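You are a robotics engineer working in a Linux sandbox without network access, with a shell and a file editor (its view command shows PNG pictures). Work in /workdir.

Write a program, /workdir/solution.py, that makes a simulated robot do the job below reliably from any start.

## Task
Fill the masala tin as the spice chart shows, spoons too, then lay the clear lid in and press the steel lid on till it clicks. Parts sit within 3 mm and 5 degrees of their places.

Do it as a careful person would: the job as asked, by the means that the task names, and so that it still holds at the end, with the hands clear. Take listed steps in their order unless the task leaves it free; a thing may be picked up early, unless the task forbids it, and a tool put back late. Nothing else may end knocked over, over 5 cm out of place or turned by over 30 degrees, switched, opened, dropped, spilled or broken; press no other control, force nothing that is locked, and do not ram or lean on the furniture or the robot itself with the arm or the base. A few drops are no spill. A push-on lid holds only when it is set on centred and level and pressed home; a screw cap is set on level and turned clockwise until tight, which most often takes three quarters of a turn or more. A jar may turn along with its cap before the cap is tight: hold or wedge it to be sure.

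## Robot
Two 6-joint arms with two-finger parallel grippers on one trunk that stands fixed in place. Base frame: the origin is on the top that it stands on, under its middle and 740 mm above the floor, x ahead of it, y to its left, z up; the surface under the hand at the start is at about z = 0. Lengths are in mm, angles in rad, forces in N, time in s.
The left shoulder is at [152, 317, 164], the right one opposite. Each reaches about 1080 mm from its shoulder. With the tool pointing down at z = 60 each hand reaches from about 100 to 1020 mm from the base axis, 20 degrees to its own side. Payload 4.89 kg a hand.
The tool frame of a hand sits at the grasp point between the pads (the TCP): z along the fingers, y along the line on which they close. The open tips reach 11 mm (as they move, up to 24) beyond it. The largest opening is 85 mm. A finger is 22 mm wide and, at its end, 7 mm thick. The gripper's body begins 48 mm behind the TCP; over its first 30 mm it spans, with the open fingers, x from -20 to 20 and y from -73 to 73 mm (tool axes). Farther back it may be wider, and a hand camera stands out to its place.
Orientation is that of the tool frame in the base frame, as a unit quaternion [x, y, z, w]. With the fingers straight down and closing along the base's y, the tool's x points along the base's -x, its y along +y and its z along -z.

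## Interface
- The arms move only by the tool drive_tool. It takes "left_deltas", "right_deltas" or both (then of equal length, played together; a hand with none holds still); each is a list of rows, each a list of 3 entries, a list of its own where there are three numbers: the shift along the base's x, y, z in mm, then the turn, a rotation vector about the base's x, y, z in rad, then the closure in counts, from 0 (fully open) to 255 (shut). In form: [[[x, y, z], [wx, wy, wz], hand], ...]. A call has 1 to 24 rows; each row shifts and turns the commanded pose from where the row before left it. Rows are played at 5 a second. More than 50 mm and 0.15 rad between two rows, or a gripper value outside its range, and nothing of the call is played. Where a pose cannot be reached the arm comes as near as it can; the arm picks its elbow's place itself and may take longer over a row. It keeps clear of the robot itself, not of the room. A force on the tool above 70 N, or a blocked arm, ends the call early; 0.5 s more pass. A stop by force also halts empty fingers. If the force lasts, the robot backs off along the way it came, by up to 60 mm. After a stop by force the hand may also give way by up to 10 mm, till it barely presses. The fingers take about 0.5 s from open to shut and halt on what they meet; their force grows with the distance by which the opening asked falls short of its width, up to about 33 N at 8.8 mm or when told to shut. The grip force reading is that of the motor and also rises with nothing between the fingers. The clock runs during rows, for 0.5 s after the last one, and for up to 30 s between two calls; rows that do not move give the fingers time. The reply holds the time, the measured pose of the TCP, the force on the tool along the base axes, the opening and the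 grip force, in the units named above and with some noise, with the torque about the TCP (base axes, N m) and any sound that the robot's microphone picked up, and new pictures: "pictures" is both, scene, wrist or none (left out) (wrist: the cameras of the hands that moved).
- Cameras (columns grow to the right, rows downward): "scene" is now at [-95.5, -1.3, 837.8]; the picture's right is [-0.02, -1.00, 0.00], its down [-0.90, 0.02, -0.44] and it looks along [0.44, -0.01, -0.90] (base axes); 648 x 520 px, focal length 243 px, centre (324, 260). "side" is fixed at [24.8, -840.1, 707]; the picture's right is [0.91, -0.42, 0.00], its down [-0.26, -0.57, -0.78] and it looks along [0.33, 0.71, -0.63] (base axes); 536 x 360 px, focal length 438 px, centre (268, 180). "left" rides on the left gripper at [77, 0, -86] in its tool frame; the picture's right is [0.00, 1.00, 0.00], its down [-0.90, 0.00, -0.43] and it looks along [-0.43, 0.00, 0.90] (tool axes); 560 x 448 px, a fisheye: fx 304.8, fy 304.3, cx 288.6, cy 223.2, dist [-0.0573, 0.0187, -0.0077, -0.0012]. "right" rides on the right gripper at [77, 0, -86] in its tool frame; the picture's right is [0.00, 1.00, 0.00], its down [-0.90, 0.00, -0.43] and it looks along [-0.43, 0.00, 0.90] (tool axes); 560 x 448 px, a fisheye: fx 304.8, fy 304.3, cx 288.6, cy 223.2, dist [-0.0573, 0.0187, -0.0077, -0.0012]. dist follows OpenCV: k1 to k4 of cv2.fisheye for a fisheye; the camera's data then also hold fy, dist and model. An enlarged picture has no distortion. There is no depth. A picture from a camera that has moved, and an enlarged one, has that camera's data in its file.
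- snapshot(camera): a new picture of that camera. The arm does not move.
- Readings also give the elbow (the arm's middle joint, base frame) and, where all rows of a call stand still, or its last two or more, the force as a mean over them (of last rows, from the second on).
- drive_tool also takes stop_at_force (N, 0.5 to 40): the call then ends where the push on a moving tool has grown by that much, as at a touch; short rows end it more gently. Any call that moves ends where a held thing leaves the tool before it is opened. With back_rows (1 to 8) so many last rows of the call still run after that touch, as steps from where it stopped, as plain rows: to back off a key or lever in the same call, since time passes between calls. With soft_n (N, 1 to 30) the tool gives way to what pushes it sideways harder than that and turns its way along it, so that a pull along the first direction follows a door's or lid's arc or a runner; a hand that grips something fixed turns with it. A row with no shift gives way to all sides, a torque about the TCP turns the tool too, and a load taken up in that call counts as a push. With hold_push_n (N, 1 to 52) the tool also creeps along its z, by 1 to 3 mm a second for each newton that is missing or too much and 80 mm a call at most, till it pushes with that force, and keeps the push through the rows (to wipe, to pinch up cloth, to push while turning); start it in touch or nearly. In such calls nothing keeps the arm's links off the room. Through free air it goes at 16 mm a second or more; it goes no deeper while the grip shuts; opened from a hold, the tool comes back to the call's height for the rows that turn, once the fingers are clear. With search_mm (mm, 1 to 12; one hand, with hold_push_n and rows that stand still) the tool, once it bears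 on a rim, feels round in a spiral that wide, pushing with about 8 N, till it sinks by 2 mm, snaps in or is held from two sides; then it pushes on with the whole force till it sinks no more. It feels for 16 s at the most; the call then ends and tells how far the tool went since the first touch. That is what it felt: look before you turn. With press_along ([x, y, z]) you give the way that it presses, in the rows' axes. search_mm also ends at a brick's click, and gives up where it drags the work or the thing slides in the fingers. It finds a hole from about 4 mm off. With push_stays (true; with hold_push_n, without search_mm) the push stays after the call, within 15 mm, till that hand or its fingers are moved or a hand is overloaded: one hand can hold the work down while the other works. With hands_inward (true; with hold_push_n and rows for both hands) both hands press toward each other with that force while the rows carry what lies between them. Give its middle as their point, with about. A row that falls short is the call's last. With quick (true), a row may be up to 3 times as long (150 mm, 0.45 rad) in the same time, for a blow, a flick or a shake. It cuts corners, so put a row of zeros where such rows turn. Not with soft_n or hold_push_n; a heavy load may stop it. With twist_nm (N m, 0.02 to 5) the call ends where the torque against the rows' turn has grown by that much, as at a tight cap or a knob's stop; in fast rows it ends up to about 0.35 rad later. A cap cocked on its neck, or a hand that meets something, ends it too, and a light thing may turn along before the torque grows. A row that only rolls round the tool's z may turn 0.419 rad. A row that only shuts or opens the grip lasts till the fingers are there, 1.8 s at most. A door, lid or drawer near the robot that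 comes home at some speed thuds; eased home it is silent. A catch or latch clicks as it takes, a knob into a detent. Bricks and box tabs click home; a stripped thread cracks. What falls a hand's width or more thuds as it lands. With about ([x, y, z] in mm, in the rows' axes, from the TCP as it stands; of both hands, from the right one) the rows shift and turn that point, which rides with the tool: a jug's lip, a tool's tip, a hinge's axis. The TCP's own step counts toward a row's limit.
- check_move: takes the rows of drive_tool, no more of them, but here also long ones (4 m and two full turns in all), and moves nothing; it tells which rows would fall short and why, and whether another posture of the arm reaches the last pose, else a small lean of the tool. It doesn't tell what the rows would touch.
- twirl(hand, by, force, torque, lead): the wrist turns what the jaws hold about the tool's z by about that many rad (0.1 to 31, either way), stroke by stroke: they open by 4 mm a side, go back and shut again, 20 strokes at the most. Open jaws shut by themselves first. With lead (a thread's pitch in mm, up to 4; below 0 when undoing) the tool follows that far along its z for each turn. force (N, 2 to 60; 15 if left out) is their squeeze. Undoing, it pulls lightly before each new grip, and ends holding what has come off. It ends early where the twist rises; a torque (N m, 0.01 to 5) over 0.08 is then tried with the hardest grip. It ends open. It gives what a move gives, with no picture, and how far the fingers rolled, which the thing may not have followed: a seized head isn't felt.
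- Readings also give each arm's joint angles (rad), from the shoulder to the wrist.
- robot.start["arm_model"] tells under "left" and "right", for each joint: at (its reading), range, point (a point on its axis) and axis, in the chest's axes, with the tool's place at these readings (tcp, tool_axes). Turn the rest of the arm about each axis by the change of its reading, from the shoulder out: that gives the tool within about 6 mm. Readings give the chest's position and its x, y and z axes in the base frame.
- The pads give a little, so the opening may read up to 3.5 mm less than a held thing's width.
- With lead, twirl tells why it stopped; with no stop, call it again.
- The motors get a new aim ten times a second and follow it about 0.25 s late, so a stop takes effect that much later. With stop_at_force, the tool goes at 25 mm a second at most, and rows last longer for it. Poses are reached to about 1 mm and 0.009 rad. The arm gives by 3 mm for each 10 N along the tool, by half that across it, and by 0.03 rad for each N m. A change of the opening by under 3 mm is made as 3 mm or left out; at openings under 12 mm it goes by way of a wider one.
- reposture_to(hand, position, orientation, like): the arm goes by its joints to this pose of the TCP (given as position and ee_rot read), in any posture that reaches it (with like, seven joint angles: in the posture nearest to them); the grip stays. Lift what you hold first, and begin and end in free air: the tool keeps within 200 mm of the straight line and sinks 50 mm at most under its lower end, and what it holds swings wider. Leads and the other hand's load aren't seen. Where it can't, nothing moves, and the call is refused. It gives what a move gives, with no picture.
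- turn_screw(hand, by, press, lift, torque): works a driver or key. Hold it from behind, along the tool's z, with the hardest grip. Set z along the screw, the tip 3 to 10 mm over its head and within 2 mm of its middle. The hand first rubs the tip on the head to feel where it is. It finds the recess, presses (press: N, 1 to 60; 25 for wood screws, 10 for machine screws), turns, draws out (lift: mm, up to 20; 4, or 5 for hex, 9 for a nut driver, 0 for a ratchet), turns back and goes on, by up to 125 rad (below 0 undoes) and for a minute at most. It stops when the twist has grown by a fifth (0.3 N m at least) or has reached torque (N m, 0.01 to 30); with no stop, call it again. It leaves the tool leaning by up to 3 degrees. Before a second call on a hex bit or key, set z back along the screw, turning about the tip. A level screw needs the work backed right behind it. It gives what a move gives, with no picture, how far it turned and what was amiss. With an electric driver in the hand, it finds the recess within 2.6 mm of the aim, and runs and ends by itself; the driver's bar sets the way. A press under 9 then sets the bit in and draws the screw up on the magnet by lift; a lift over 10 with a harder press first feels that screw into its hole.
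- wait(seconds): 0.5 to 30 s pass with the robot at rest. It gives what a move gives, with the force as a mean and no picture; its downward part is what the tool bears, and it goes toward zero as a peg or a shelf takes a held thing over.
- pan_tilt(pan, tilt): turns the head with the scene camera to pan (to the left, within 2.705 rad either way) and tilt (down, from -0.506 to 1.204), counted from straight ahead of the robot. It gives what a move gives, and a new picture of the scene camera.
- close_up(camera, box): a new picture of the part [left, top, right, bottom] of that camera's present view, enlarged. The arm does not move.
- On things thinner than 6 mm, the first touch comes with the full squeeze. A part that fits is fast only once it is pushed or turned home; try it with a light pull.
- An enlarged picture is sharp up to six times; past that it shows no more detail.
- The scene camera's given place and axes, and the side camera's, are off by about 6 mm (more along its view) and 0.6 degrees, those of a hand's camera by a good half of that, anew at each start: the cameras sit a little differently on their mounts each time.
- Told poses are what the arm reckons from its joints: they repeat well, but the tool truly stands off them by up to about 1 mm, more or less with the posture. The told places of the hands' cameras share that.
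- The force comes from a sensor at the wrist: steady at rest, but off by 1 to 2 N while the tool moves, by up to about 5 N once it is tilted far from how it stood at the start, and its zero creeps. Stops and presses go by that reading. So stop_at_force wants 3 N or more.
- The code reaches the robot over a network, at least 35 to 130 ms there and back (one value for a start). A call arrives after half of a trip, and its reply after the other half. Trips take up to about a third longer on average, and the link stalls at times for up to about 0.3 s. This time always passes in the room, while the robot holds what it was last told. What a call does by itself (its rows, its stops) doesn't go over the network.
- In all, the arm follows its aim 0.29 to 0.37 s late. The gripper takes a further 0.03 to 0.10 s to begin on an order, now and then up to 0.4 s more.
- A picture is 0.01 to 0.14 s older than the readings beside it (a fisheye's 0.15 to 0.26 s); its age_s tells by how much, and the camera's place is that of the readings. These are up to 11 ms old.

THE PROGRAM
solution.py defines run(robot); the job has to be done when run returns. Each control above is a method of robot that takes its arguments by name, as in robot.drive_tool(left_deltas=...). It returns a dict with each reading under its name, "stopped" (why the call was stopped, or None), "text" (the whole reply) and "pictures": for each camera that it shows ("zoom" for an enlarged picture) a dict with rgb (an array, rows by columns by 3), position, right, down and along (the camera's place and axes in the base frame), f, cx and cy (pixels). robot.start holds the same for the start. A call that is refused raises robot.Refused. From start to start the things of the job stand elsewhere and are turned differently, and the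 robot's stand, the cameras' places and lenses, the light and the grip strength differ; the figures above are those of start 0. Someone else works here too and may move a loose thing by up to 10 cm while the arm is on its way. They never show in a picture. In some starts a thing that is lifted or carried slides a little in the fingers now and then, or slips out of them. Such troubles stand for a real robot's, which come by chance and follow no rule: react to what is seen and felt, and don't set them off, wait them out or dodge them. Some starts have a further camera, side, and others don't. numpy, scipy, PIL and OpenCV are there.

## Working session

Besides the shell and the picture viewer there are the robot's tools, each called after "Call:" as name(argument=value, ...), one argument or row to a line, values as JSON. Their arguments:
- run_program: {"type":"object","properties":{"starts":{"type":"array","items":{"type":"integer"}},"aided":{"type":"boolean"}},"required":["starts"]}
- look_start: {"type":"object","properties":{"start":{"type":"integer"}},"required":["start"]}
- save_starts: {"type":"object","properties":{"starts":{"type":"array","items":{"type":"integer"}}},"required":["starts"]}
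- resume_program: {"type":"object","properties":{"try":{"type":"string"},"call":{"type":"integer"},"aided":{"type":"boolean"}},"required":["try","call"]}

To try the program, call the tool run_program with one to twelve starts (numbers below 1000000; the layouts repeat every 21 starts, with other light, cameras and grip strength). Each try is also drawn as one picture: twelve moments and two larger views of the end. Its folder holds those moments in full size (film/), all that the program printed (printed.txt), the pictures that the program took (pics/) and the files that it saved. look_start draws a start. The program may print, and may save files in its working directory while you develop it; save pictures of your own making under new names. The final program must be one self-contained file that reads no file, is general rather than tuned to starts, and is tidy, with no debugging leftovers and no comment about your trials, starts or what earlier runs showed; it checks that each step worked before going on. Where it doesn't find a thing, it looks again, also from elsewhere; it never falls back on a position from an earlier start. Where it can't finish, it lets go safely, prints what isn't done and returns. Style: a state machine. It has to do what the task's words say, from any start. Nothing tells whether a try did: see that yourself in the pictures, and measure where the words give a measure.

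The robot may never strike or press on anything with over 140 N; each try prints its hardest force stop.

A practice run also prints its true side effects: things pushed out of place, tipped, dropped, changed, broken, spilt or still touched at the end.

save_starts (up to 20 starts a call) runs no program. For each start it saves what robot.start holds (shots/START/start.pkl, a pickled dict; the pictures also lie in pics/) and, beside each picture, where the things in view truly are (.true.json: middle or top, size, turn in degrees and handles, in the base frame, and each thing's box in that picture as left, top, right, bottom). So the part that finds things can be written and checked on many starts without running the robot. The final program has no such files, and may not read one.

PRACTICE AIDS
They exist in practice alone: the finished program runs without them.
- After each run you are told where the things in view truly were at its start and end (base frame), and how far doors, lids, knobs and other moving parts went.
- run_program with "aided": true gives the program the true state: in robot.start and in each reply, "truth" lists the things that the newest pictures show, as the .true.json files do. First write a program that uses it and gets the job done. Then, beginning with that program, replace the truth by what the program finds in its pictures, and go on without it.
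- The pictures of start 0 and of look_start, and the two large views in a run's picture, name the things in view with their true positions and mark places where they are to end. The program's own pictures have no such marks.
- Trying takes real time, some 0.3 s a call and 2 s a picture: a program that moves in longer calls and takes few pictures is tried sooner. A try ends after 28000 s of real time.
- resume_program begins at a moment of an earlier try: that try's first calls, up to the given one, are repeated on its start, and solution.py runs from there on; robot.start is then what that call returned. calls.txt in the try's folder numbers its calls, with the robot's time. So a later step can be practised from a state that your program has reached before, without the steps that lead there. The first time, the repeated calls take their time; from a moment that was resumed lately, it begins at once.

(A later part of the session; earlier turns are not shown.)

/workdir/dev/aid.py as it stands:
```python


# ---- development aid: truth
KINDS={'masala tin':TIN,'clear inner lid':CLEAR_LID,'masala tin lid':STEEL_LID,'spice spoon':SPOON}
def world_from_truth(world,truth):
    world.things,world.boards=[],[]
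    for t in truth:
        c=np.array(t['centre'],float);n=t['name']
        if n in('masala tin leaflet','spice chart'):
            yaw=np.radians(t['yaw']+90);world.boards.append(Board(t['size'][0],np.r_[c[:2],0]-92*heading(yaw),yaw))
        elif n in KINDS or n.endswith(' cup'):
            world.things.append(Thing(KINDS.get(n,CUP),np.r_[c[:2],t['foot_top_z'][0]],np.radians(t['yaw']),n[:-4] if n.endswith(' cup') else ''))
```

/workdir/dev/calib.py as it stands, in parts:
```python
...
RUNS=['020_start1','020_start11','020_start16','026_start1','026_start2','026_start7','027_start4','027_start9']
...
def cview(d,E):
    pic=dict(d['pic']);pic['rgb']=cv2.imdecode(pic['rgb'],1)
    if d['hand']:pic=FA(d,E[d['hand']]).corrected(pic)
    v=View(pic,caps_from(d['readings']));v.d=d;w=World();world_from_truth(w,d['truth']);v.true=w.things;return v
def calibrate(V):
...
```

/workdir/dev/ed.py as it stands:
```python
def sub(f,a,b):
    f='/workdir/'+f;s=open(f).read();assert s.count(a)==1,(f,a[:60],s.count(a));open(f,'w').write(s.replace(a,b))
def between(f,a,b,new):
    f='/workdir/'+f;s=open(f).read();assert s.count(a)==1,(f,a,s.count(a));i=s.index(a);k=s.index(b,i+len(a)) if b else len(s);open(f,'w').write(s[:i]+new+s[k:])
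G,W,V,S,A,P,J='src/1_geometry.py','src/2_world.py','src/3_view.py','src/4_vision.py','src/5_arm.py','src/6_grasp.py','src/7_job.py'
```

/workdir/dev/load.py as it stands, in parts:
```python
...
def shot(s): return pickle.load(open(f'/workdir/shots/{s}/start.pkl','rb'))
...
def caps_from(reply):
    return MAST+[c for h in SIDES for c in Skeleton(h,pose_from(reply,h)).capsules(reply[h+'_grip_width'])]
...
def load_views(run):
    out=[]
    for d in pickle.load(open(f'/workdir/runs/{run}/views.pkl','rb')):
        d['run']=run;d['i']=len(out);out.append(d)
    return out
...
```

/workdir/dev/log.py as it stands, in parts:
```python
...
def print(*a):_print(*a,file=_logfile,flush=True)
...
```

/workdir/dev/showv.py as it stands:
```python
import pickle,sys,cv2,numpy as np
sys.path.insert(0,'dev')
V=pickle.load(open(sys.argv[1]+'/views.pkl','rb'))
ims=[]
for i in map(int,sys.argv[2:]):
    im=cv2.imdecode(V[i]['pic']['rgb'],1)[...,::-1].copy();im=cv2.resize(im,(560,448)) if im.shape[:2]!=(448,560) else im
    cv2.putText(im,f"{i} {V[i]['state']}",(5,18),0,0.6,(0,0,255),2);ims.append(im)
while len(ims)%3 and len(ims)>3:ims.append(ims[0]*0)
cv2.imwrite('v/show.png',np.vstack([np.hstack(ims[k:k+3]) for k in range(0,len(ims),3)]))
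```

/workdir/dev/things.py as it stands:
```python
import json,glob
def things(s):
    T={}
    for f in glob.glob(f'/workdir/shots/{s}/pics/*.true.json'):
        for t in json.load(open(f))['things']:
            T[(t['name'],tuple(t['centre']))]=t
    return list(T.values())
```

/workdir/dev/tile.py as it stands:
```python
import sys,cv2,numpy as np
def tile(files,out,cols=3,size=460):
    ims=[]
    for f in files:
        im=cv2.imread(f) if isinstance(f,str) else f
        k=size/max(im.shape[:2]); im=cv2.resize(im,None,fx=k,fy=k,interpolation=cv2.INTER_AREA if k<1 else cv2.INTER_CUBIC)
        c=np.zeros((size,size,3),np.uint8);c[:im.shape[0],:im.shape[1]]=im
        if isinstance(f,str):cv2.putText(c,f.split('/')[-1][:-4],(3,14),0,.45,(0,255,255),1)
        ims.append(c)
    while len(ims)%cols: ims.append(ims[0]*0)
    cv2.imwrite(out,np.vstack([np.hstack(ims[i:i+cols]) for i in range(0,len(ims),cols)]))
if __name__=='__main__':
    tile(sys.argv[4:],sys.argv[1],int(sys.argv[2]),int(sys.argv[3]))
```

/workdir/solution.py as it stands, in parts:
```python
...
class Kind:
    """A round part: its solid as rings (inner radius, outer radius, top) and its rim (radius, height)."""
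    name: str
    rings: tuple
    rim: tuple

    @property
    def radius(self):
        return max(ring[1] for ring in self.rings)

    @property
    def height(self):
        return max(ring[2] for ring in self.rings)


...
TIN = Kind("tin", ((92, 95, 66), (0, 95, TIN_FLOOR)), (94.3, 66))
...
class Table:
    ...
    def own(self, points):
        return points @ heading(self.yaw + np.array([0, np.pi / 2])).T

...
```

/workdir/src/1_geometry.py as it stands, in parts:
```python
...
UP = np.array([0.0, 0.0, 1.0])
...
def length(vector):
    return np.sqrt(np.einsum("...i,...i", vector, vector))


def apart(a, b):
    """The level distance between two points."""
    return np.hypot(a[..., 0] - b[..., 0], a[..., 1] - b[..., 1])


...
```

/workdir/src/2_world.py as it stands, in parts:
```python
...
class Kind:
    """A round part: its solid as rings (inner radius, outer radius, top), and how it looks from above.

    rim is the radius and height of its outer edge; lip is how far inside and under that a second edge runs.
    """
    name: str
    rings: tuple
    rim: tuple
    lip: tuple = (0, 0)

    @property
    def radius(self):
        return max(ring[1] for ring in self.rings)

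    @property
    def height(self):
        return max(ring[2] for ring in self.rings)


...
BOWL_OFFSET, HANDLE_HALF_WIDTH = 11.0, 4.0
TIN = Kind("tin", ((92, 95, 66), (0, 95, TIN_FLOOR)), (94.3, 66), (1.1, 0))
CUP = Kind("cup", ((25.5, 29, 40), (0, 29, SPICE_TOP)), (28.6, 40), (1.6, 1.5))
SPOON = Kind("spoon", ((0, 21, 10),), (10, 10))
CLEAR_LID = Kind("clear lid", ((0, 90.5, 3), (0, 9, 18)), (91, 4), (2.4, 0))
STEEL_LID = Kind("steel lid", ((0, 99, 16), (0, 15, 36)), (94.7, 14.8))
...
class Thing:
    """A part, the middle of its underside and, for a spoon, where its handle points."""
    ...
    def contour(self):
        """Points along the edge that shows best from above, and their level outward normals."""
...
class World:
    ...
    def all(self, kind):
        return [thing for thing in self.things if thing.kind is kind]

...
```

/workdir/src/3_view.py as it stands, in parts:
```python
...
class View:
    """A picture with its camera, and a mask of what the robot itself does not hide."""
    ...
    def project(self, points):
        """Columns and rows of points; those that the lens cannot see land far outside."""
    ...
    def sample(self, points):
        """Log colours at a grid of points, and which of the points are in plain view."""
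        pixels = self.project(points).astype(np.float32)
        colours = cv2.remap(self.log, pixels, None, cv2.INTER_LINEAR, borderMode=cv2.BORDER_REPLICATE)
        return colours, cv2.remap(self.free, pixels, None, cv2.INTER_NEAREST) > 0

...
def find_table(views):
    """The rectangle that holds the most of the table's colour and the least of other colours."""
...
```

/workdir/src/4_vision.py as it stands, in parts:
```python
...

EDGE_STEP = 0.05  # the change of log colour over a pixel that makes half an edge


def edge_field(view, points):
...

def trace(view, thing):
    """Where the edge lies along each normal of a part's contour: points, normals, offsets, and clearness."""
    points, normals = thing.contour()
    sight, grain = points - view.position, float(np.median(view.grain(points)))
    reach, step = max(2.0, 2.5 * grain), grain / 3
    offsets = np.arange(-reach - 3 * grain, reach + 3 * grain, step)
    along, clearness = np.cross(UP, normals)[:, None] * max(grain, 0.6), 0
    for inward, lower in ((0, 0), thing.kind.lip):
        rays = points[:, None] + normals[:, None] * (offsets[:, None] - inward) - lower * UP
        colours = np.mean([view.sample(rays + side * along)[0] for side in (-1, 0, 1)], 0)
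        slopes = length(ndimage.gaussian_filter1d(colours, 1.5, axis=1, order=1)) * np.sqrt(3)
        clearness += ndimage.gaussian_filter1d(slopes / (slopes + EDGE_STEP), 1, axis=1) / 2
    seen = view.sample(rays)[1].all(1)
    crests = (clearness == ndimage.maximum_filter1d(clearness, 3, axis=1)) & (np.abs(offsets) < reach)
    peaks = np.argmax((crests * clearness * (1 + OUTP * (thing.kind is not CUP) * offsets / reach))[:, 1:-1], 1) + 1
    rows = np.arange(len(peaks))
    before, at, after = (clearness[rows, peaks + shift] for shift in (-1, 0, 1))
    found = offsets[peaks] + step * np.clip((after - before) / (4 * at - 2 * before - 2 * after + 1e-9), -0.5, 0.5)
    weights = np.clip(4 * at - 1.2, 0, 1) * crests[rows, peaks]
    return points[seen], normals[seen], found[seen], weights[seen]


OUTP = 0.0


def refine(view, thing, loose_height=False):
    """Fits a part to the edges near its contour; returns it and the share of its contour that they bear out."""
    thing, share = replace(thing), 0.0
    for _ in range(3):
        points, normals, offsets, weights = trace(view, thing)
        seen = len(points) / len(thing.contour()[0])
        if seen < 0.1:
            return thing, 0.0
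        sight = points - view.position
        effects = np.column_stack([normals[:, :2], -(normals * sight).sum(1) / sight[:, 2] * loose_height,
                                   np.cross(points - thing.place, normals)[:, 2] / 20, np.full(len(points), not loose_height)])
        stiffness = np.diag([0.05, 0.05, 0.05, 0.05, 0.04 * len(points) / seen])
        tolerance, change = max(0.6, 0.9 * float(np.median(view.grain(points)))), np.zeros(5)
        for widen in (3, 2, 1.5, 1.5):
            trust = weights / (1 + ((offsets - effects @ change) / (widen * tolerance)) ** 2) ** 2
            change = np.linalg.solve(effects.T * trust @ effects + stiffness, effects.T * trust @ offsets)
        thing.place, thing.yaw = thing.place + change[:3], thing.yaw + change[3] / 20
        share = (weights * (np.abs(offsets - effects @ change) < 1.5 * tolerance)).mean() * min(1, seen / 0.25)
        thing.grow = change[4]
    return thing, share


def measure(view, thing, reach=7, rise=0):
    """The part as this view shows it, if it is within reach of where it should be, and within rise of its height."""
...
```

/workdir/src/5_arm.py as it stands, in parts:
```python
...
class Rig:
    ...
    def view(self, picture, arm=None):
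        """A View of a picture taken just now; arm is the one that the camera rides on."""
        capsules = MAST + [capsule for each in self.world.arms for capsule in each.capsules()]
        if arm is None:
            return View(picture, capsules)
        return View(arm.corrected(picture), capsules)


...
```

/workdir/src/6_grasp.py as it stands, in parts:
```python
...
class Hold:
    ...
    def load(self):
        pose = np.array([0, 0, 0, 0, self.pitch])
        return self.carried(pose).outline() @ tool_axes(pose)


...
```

```bash
cd /workdir/dev && cat > t_tin.py <<'E'
import calib
from calib import *
import load,collections
np.set_printoptions(suppress=True,precision=2,linewidth=200)
VV={r:load_views(r) for r in RUNS}
for lip,rim,op in(((0,0),(94.3,66),.35),((1.1,0),(94.3,66),0),((1.1,0),(94.3,66),.2),((1.1,0),(94.3,66),.35),((0,0),(94.3,66),.2),((0,0),(94.3,66),0)):
    object.__setattr__(TIN,'lip',lip);object.__setattr__(TIN,'rim',rim);load.OUTP=op;out=collections.defaultdict(list)
    for r in RUNS:
        if r=='026_start7':continue
        E,S=calibrate(VV[r]);G=collections.defaultdict(list)
        for d in VV[r]:
            if d['hand'] and d['state'] in('calibrate','inspect','put') and 'lid' not in d['step']:
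                v=cview(d,E);t=[t for t in v.true if t.kind is TIN];tcp=np.array(d['readings'][d['hand']+'_position'])
                if t and apart(t[0].place,tcp)<80:
                    f=measure(v,t[0]);G[d['hand']].append((d['state'],(f.place-t[0].place)[:2],refine(v,f,True)[0].place[2],f.grow,f.share))
        for L in G.values():
            m=np.median([l[1] for l in L],0)
            for l in L:out[l[0]].append([length(l[1]-m),*l[2:]])
    print(lip,rim,op,*['| %s e %s z %.2f sd %.2f grow %.2f sh %.2f'%(k[:3],np.percentile(np.array(a)[:,0],[50,90]),np.mean(a,0)[1],np.std(a,0)[1],np.mean(a,0)[2],np.min(a,0)[3]) for k,a in out.items()])
E
time python3 t_tin.py
```

```text
(0, 0) (94.3, 66) 0.35 | cal e [0.16 0.35] z 0.02 sd 0.23 grow 0.01 sh 0.84 | put e [0.34 0.76] z -0.04 sd 0.66 grow -0.09 sh 0.62 | ins e [0.24 0.45] z 0.11 sd 0.36 grow 0.06 sh 0.67
(1.1, 0) (94.3, 66) 0 | cal e [0.24 0.45] z 0.11 sd 0.57 grow 0.02 sh 0.74 | put e [0.47 1.26] z -1.15 sd 1.07 grow -0.44 sh 0.68 | ins e [0.45 1.04] z -0.93 sd 0.87 grow -0.37 sh 0.53
(1.1, 0) (94.3, 66) 0.2 | cal e [0.2  0.38] z 0.11 sd 0.46 grow 0.02 sh 0.81 | put e [0.51 1.06] z -0.85 sd 0.80 grow -0.37 sh 0.61 | ins e [0.3  0.67] z -0.44 sd 0.64 grow -0.18 sh 0.63
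(1.1, 0) (94.3, 66) 0.35 | cal e [0.21 0.37] z 0.08 sd 0.43 grow 0.01 sh 0.82 | put e [0.49 1.14] z -0.67 sd 0.80 grow -0.30 sh 0.56 | ins e [0.26 0.51] z -0.25 sd 0.40 grow -0.12 sh 0.63
(0, 0) (94.3, 66) 0.2 | cal e [0.16 0.35] z 0.03 sd 0.23 grow 0.01 sh 0.84 | put e [0.39 0.79] z -0.22 sd 0.72 grow -0.13 sh 0.53 | ins e [0.25 0.56] z -0.02 sd 0.44 grow 0.00 sh 0.52
(0, 0) (94.3, 66) 0 | cal e [0.28 0.54] z 0.03 sd 0.46 grow 0.02 sh 0.66 | put e [0.64 1.19] z -0.88 sd 1.15 grow -0.29 sh 0.66 | ins e [0.56 1.19] z -0.83 sd 0.85 grow -0.32 sh 0.56
real	2m27.343s
user	2m24.638s
sys	0m2.832s
```

```bash
cd /workdir/dev && cat > x.py <<'E'
from ed import *
sub(W,'''    """A round part: its solid as rings (inner radius, outer radius, top), and how it looks from above.

    rim is the radius and height of its outer edge; lip is how far inside and under that a second edge runs.
    """
    name: str
    rings: tuple
    rim: tuple
    lip: tuple = (0, 0)
''','''    """A round part: its solid as rings (inner radius, outer radius, top) and its rim (radius, height)."""
    name: str
    rings: tuple
    rim: tuple
''')
sub(W,', (1.1, 0))',')');sub(W,', (1.6, 1.5))',')');sub(W,', (2.4, 0))',')')
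between(S,'def trace(','def refine(','''def trace(view, thing):
    """Where the edge lies along each normal of a part's contour: points, normals, offsets, and clearness.

    Both edges of a cup's thin rim count together; of the edges of other rims, the outer one is taken.
    """
    points, normals = thing.contour()
    edges, outward = (((0, 0), CUP_INNER_EDGE), 0) if thing.kind is CUP else (((0, 0),), 0.35)
    grain = float(np.median(view.grain(points)))
    reach, step = max(2.0, 2.5 * grain), grain / 3
    offsets = np.arange(-reach - 3 * grain, reach + 3 * grain, step)
    along, clearness = np.cross(UP, normals)[:, None] * max(grain, 0.6), 0
    for inward, lower in edges:
        rays = points[:, None] + normals[:, None] * (offsets[:, None] - inward) - lower * UP
        colours = np.mean([view.sample(rays + side * along)[0] for side in (-1, 0, 1)], 0)
        slopes = length(ndimage.gaussian_filter1d(colours, 1.5, axis=1, order=1)) * np.sqrt(3)
        clearness += ndimage.gaussian_filter1d(slopes / (slopes + EDGE_STEP), 1, axis=1) / len(edges)
    crests = (clearness == ndimage.maximum_filter1d(clearness, 3, axis=1)) & (np.abs(offsets) < reach)
    peaks = np.argmax((crests * clearness * (1 + outward * offsets / reach))[:, 1:-1], 1) + 1
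    rows, seen = np.arange(len(peaks)), view.sample(rays)[1].all(1)
    before, at, after = (clearness[rows, peaks + shift] for shift in (-1, 0, 1))
    found = offsets[peaks] + step * np.clip((after - before) / (4 * at - 2 * before - 2 * after + 1e-9), -0.5, 0.5)
    weights = np.clip(4 * at - 1.2, 0, 1) * crests[rows, peaks]
    return points[seen], normals[seen], found[seen], weights[seen]


''')
sub(S,'half an edge\n','half an edge\nCUP_INNER_EDGE = (1.6, 1.5)  # how far inside and under the outer one it runs\n')
E
python3 x.py && python3 calib.py >/dev/null && cat > x.py <<'E'
from calib import *
CAL=pickle.load(open('cal.pkl','rb'));ims=[]
for r in RUNS:
    for d in load_views(r):
        if d['held'] and 'spoon' in d['held'][0] and d['hand'] and len(ims)<20:
            v=cview(d,CAL[r]);t=Thing(SPOON,d['held'][1],d['held'][2]);c=v.project(t.place+10*UP).astype(int)
            im=v.picture['rgb'][...,::-1];im=cv2.resize(im[c[1]-60:c[1]+50,c[0]-55:c[0]+55],None,fx=3,fy=3,interpolation=2)
            for p in v.project(t.contour()[0]):cv2.circle(im,tuple(((p-c+[55,60]+.5)*3).astype(int)),1,(0,0,255))
            ims.append(im)
while len(ims)%5:ims.append(ims[0]*0)
cv2.imwrite('/workdir/v/show.png',np.vstack([np.hstack(ims[k:k+5]) for k in range(0,len(ims),5)]))
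E
python3 x.py
```

```text
(no output)
```

View /workdir/v/show.png

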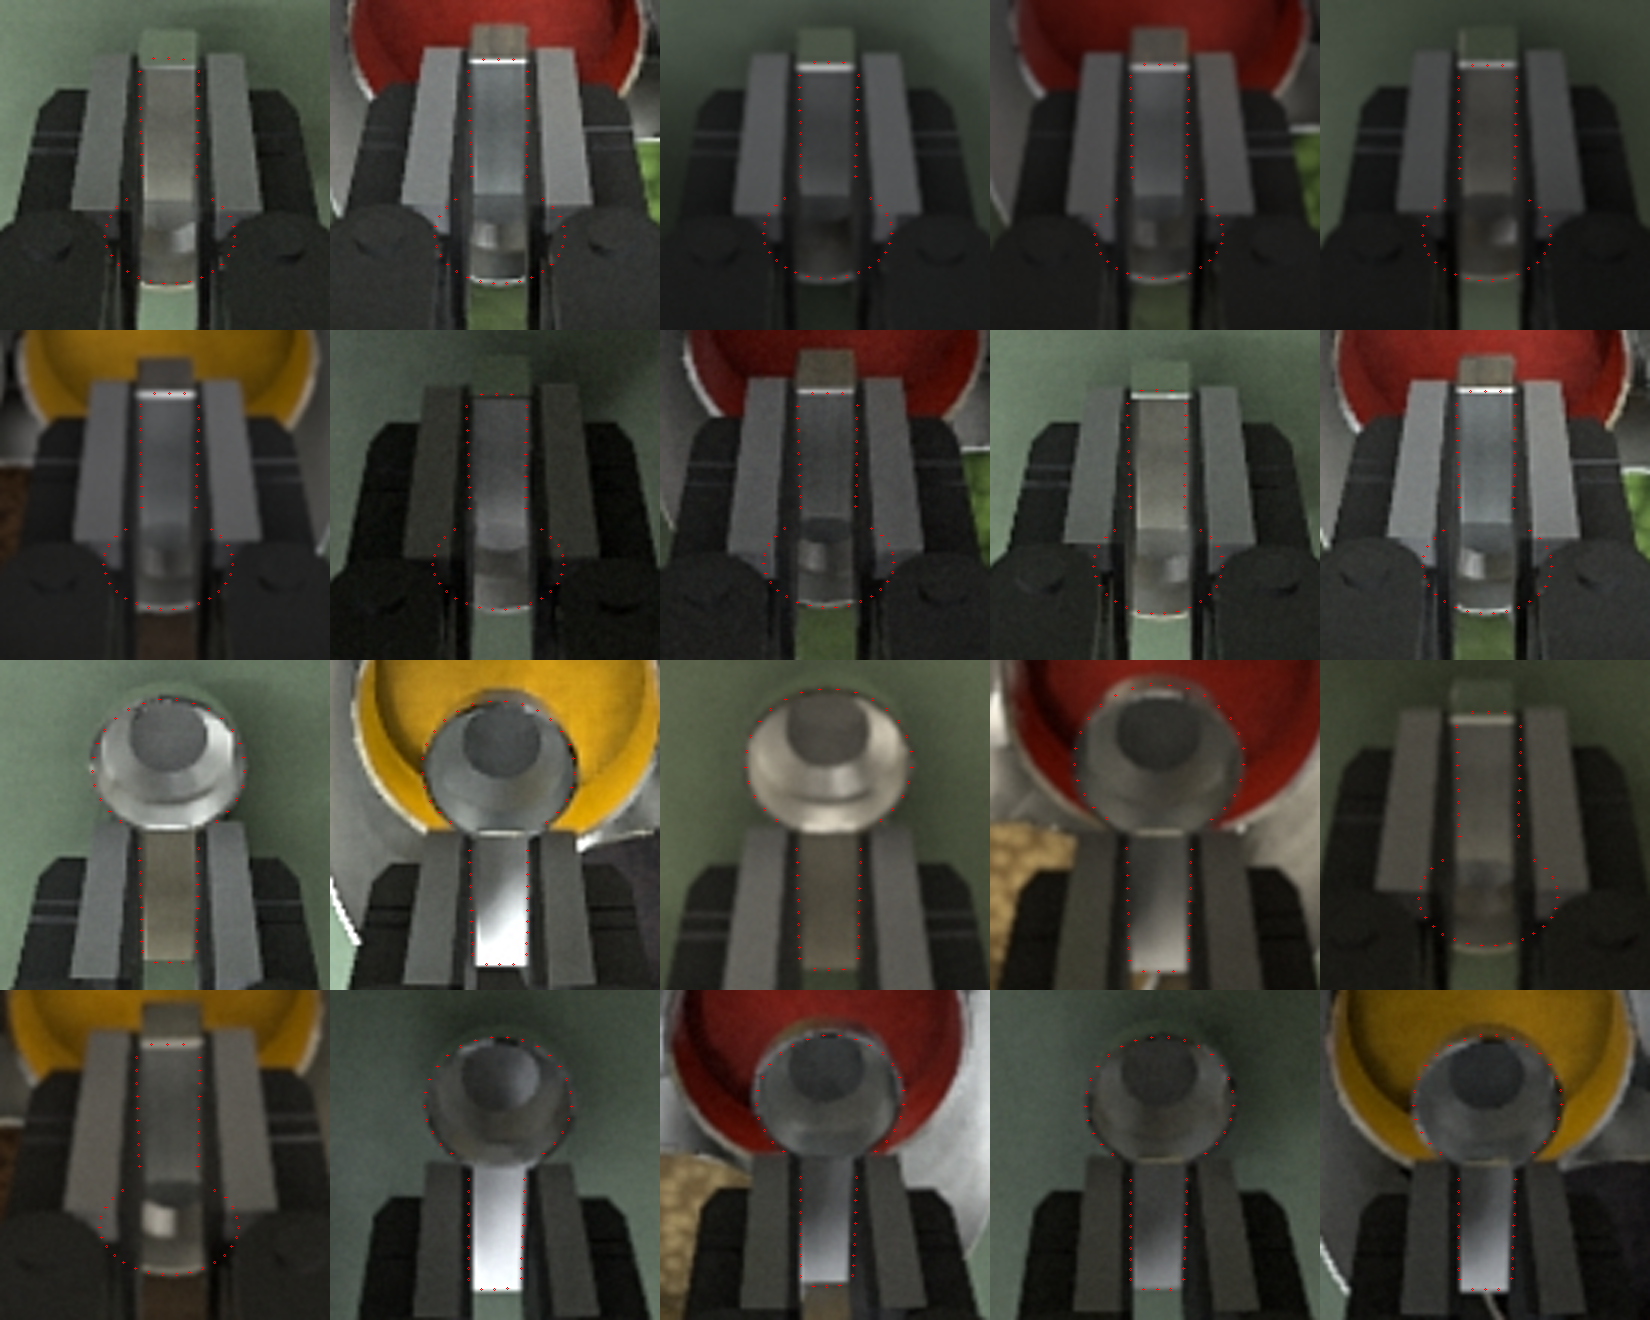

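```bash
cd /workdir/dev && cat things.py && cat > x.py <<'E'
from load import *
np.set_printoptions(suppress=True,precision=1,linewidth=200)
for s in range(21):
    S=shot(s);T=json.load(open(f'/workdir/shots/{s}/pics/000_scene.true.json'));T=T['things'] if isinstance(T,dict) else T
    v=View(S['pictures']['scene'],caps_from(S));tb=find_table([v])
    o=f'{s} table {np.degrees(tb.yaw):.1f} far {tb.high[0]:.0f} y {tb.low[1]:.0f} {tb.high[1]:.0f}|'
    for t in sorted(T,key=lambda t:t['name']):
        if t['name'] in('masala tin leaflet','spice chart','masala tin'):o+=f" {t['name'][-5:]} yaw {t['yaw']+90:.0f} own {tb.own(np.array(t['centre'],float))} {t['size']}|"
    print(o)
E
python3 x.py; cd ..; python3 dev/showv.py runs/027_start4 0 1 2 3 4 5 6 7 8
```

```text
import json,glob
def things(s):
    T={}
    for f in glob.glob(f'/workdir/shots/{s}/pics/*.true.json'):
        for t in json.load(open(f))['things']:
            T[(t['name'],tuple(t['centre']))]=t
    return list(T.values())
0 table 0.0 far 580 y -660 692| a tin yaw 0 own [300.  27.] [190.0, 190.0, 66.0]| aflet yaw 0 own [662. 247.] [420.0, 193.0, 265.0]| chart yaw 7 own [ 625. -144.] [300.0, 193.0, 265.0]|
1 table -6.5 far 580 y -476 892| a tin yaw -6 own [253.2 216. ] [190.0, 190.0, 66.0]| aflet yaw -3 own [600.8 495.2] [420.0, 193.0, 265.0]| chart yaw -1 own [588.3 -13.5] [300.0, 193.0, 265.0]|
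2 table -11.5 far 588 y -484 876| a tin yaw -11 own [259.2 195.6] [190.0, 190.0, 66.0]| aflet yaw -14 own [616.1 458. ] [420.0, 193.0, 265.0]| chart yaw -9 own [596.2 -71.6] [300.0, 193.0, 265.0]|
3 table -12.0 far 604 y -476 868| a tin yaw 261 own [295.5 201.8] [190.0, 190.0, 66.0]| aflet yaw -13 own [597.  476.5] [420.0, 193.0, 265.0]| chart yaw -20 own [602.8  11.6] [300.0, 193.0, 265.0]|
4 table -7.0 far 612 y -740 612| a tin yaw -7 own [311.1 -63.6] [190.0, 190.0, 66.0]| aflet yaw -9 own [660.  163.7] [420.0, 193.0, 265.0]| chart yaw -5 own [ 661.2 -232.1] [300.0, 193.0, 265.0]|
5 table 0.0 far 604 y -716 628| a tin yaw 4 own [290. -43.] [190.0, 190.0, 66.0]| aflet yaw 1 own [640. 213.] [420.0, 193.0, 265.0]| chart yaw -1 own [ 650. -177.] [300.0, 193.0, 265.0]|
6 table 7.0 far 668 y -812 540| a tin yaw 7 own [ 318.4 -122.7] [190.0, 190.0, 66.0]| aflet yaw 8 own [668.9 114.3] [420.0, 193.0, 265.0]| chart yaw 9 own [ 693.  -272.5] [300.0, 193.0, 265.0]|
7 table -4.5 far 540 y -580 756| a tin yaw -5 own [294.2  72.3] [190.0, 190.0, 66.0]| aflet yaw -6 own [636.6 322.9] [420.0, 193.0, 265.0]| chart yaw -5 own [ 648.9 -100.4] [300.0, 193.0, 265.0]|
8 table -13.0 far 636 y -492 828| a tin yaw -15 own [240.7 139.7] [190.0, 190.0, 66.0]| aflet yaw -16 own [604.4 396.1] [420.0, 193.0, 265.0]| chart yaw -12 own [582.4  -2. ] [300.0, 193.0, 265.0]|
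9 table -1.5 far 540 y -540 756| a tin yaw -2 own [273.1 115.2] [190.0, 190.0, 66.0]| aflet yaw 1 own [632.1 384.7] [420.0, 193.0, 265.0]| chart yaw -7 own [596.6 -14.4] [300.0, 193.0, 265.0]|
10 table 2.5 far 572 y -540 812| a tin yaw -4 own [301.8 173. ] [190.0, 190.0, 66.0]| aflet yaw -2 own [672.6 389. ] [420.0, 193.0, 265.0]| chart yaw -3 own [616.6 -69. ] [300.0, 193.0, 265.0]|
11 table -34.0 far 404 y -492 836| a tin yaw -35 own [119.6 192.9] [190.0, 190.0, 66.0]| aflet yaw -34 own [496.  443.1] [420.0, 193.0, 265.0]| chart yaw -28 own [474.2  12.3] [300.0, 193.0, 265.0]|
12 table 7.0 far 572 y -564 788| a tin yaw 3 own [280.1 114.7] [190.0, 190.0, 66.0]| aflet yaw 6 own [611.3 334. ] [420.0, 193.0, 265.0]| chart yaw 6 own [605.9 -62.3] [300.0, 193.0, 265.0]|
13 table 14.0 far 580 y -820 508| a tin yaw 20 own [ 283.6 -172.7] [190.0, 190.0, 66.0]| aflet yaw 11 own [632.  141.3] [420.0, 193.0, 265.0]| chart yaw 11 own [ 627.2 -324.4] [300.0, 193.0, 265.0]|
14 table -14.5 far 596 y -540 828| a tin yaw -16 own [293.5 147.2] [190.0, 190.0, 66.0]| aflet yaw -17 own [612.1 424.8] [420.0, 193.0, 265.0]| chart yaw -11 own [629.3 -17. ] [300.0, 193.0, 265.0]|
15 table 0.0 far 524 y -548 716| a tin yaw -2 own [297. 133.] [190.0, 190.0, 66.0]| aflet yaw -2 own [628. 333.] [420.0, 193.0, 265.0]| chart yaw 6 own [630. -72.] [300.0, 193.0, 265.0]|
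16 table 10.0 far 580 y -860 492| a tin yaw 11 own [ 169.9 -136.6] [190.0, 190.0, 66.0]| aflet yaw 15 own [627.5  45.7] [420.0, 193.0, 265.0]| chart yaw 8 own [ 603.6 -360.3] [300.0, 193.0, 265.0]|
17 table -4.0 far 596 y -508 820| a tin yaw -4 own [321.5 118.7] [190.0, 190.0, 66.0]| aflet yaw -4 own [636.3 404.4] [420.0, 193.0, 265.0]| chart yaw -7 own [646.3   4.1] [300.0, 193.0, 265.0]|
18 table -11.0 far 580 y -484 844| a tin yaw -12 own [289.5 187.7] [190.0, 190.0, 66.0]| aflet yaw -11 own [616.5 449.9] [420.0, 193.0, 265.0]| chart yaw -21 own [624.9 -65. ] [300.0, 193.0, 265.0]|
19 table -7.0 far 596 y -476 852| a tin yaw 171 own [304.7 152.3] [190.0, 190.0, 66.0]| aflet yaw -5 own [642.8 410.4] [420.0, 193.0, 265.0]| chart yaw -6 own [628.5 -39.7] [300.0, 193.0, 265.0]|
20 table -5.0 far 636 y -700 652| a tin yaw -1 own [337.6 -60.8] [190.0, 190.0, 66.0]| aflet yaw -5 own [659.7 204.3] [420.0, 193.0, 265.0]| chart yaw -5 own [ 668.6 -172.4] [300.0, 193.0, 265.0]|
```

```bash
cd /workdir && ls; ls start* look* 2>/dev/null | head -60; cat shots/3/pics/000_scene.true.json | head -60; cat dev/t_table.py dev/lay.py
```

```text
__pycache__
dev
pics
runs
shots
solution.py
src
start0
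v
start0:
pics
{"time_s": 0.0, "things": [{"name": "masala tin", "centre": [331.0, 136.0, 33.0], "size": [190.0, 190.0, 66.0], "yaw": 171.0, "tilt": 0, "foot_top_z": [0.0, 66.0], "box": [298, 205, 362, 269]}, {"name": "salt cup", "centre": [368.0, -52.0, 20.0], "size": [58.0, 58.0, 40.0], "yaw": -60.0, "tilt": 0, "foot_top_z": [0.0, 40.0], "box": [383, 233, 404, 255]}, {"name": "turmeric cup", "centre": [136.0, 87.0, 20.0], "size": [58.0, 58.0, 40.0], "yaw": 75.0, "tilt": 0, "foot_top_z": [0.0, 40.0], "box": [317, 290, 338, 313]}, {"name": "mustard cup", "centre": [513.0, 319.0, 20.0], "size": [58.0, 58.0, 40.0], "yaw": 83.0, "tilt": 0, "foot_top_z": [0.0, 40.0], "box": [284, 169, 302, 190]}, {"name": "coriander cup", "centre": [180.0, 245.0, 20.0], "size": [58.0, 58.0, 40.0], "yaw": 160.0, "tilt": 0, "foot_top_z": [0.0, 40.0], "box": [268, 261, 289, 284]}, {"name": "chilli cup", "centre": [298.0, 338.0, 20.0], "size": [58.0, 58.0, 40.0], "yaw": -19.0, "tilt": 0, "foot_top_z": [0.0, 40.0], "box": [258, 220, 274, 242]}, {"name": "cardamom cup", "centre": [251.0, -29.0, 20.0], "size": [58.0, 58.0, 40.0], "yaw": -134.0, "tilt": 0, "foot_top_z": [0.0, 40.0], "box": [367, 265, 388, 287]}, {"name": "cumin cup", "centre": [114.0, 3.0, 20.0], "size": [58.0, 58.0, 40.0], "yaw": -112.0, "tilt": 0, "foot_top_z": [0.0, 40.0], "box": [344, 306, 366, 327]}, {"name": "spice spoon", "centre": [528.0, 449.0, 5.0], "size": [42.0, 20.0, 10.0], "yaw": 25.0, "tilt": 0, "foot_top_z": [0.0, 11.0], "box": [257, 165, 263, 176]}, {"name": "spice spoon", "centre": [440.0, 314.0, 5.0], "size": [42.0, 20.0, 10.0], "yaw": -160.0, "tilt": 0, "foot_top_z": [0.0, 11.0], "box": [285, 194, 291, 206]}, {"name": "clear inner lid", "centre": [330.0, 583.0, 9.0], "size": [181.0, 181.0, 18.0], "yaw": 9.0, "tilt":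 0, "foot_top_z": [0.0, 18.0], "box": [172, 199, 201, 232]}, {"name": "masala tin lid", "centre": [141.0, -189.0, 18.0], "size": [198.0, 198.0, 36.0], "yaw": 172.0, "tilt": 0, "foot_top_z": [0.0, 36.0], "box": [389, 296, 462, 368]}, {"name": "spice chart", "centre": [592.0, -114.0, 133.0], "size": [300.0, 193.0, 265.0], "yaw": -110.0, "tilt": 0, "foot_top_z": [0.0, 265.0], "box": [370, 106, 517, 238]}, {"name": "masala tin leaflet", "centre": [683.0, 342.0, 133.0], "size": [420.0, 193.0, 265.0], "yaw": -103.0, "tilt": 0, "foot_top_z": [0.0, 265.0], "box": [241, 46, 371, 187]}]}from load import *
import time
R={}
for s in range(40):
    st=shot(s);C=caps_from(st);t0=time.time()
    V=[View(p,C) for c,p in st['pictures'].items() if c=='scene']
    t=find_table(V);T={x['name']:x for x in true_things(s)}
    R.setdefault(s%21,['tin %d'%((T['masala tin']['yaw']+45)%90-45)]).append('yaw %.1f %s wall %d'%(np.degrees(t.yaw),np.round(t.high-t.low),t.distance(np.array([60,420,0.]))))
for k,v in R.items():print(k,*v,sep=' | ')
print(time.time()-t0, 'dist' in st['pictures']['scene'])
import json,glob,pickle
for s in range(40):
    T={}
    L=[]
    for f in glob.glob(f'shots/{s}/pics/*.true.json'):
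        for t in json.load(open(f))['things']:
            k=(t['name'],tuple(t['centre']))
            T[k]=t
    st=pickle.load(open(f'shots/{s}/start.pkl','rb'))
    print('---',s,list(st['pictures']),st['left_position'],st['right_position'],st['chest position'],st['head pan, tilt'])
    if s<22:
      for k,t in sorted(T.items()):
        print('   ',t['name'],t['centre'],t['size'],t['yaw'],t['tilt'],t['foot_top_z'],{a:b for a,b in t.items() if a not in('name','centre','size','yaw','tilt','foot_top_z','box')} or '')
```

Call:
look_start(
  start=3,
)

```text
time_s: 0.0
left_position: [492.8, 636.5, 254.8]
left_ee_rot: [-0.001, 1.0, -0.001, 0.0]
left_force: [0.0, 0.0, 0.0]
left_wrist_torque: [0.0, 0.0, 0.0]
left_grip_width: 85.2
left_gripper_force: 0.1
left_joint angles: [-0.745, -0.037, 0.0, 1.845, 1.806, 1.569, -0.744]
left_elbow: [52.9, 404.2, 589.1]
right_position: [474.7, -17.1, 358.1]
right_ee_rot: [0.001, 1.0, -0.001, 0.0]
right_force: [0.0, 0.0, 0.0]
right_wrist_torque: [0.0, 0.0, 0.0]
right_grip_width: 85.2
right_gripper_force: 0.0
right_joint angles: [0.538, 0.168, 0.0, 1.36, 1.527, 1.571, 0.539]
right_elbow: [117.9, -378.1, 583.1]
chest position: [-0.1, -0.2, 164.2]
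chest axes: [[1.0, 0.0, 0.0], [0.0, 1.0, 0.0], [0.0, 0.0, 1.0]]
head pan, tilt: [0.297, 1.141]
pictures: runs/028_start3/pics/000_scene.png, runs/028_start3/pics/000_right.png, runs/028_start3/pics/000_left.png, runs/028_start3/pics/000_side.png
```

View /workdir/runs/028_start3/pics/000_right.png

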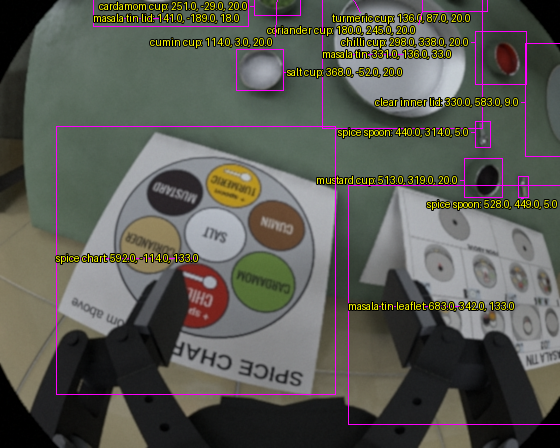

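View /workdir/runs/028_start3/pics/000_scene.png

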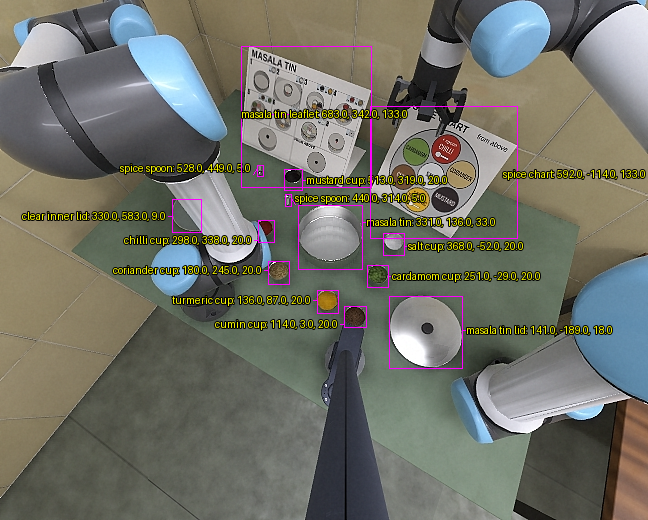

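```bash
cd /workdir/dev && python3 t_table.py
```

```text
0 | tin 0 | yaw 0.0 [ 656. 1352.] wall 362 | yaw 0.0 [ 648. 1344.] wall 362
1 | tin -6 | yaw -6.5 [ 704. 1368.] wall 557 | yaw -6.5 [ 664. 1336.] wall 549
2 | tin -11 | yaw -11.5 [ 712. 1360.] wall 542 | yaw -12.5 [ 656. 1312.] wall 502
3 | tin -9 | yaw -12.0 [ 728. 1344.] wall 534 | yaw -12.0 [ 728. 1328.] wall 518
4 | tin -7 | yaw -7.0 [ 688. 1352.] wall 277 | yaw -6.5 [ 704. 1344.] wall 269
5 | tin 4 | yaw 0.0 [ 688. 1344.] wall 298 | yaw 0.0 [ 672. 1344.] wall 306
6 | tin 7 | yaw 7.0 [ 712. 1352.] wall 220 | yaw 7.5 [ 720. 1344.] wall 197
7 | tin -5 | yaw -4.5 [ 624. 1336.] wall 422 | yaw -5.5 [ 680. 1344.] wall 414
8 | tin -15 | yaw -13.0 [ 768. 1320.] wall 495 | yaw -13.0 [ 816. 1344.] wall 519
9 | tin -2 | yaw -1.5 [ 640. 1296.] wall 424 | yaw -2.5 [ 784. 1336.] wall 439
10 | tin -4 | yaw 2.5 [ 656. 1352.] wall 485 | yaw -3.5 [ 696. 1336.] wall 495
11 | tin -35 | yaw -34.0 [ 632. 1328.] wall 544 | yaw -33.5 [ 648. 1352.] wall 542
12 | tin 3 | yaw 7.0 [ 696. 1352.] wall 468 | yaw 9.0 [ 648. 1344.] wall 440
13 | tin 20 | yaw 14.0 [ 664. 1328.] wall 204 | yaw 16.0 [ 664. 1360.] wall 226
14 | tin -16 | yaw -14.5 [ 688. 1368.] wall 496 | yaw -13.0 [ 696. 1328.] wall 471
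15 | tin -2 | yaw 0.0 [ 608. 1264.] wall 386 | yaw -1.5 [ 624. 1328.] wall 440
16 | tin 11 | yaw 10.0 [ 680. 1352.] wall 178 | yaw 10.5 [ 680. 1336.] wall 179
17 | tin -4 | yaw -4.0 [ 680. 1328.] wall 486 | yaw -3.5 [ 632. 1352.] wall 487
18 | tin -12 | yaw -11.0 [ 672. 1328.] wall 510 | yaw -11.0 [ 664. 1312.] wall 494
19 | tin -9 | yaw -7.0 [ 696. 1328.] wall 517
20 | tin -1 | yaw -5.0 [ 696. 1352.] wall 318
0.10025620460510254 False
```

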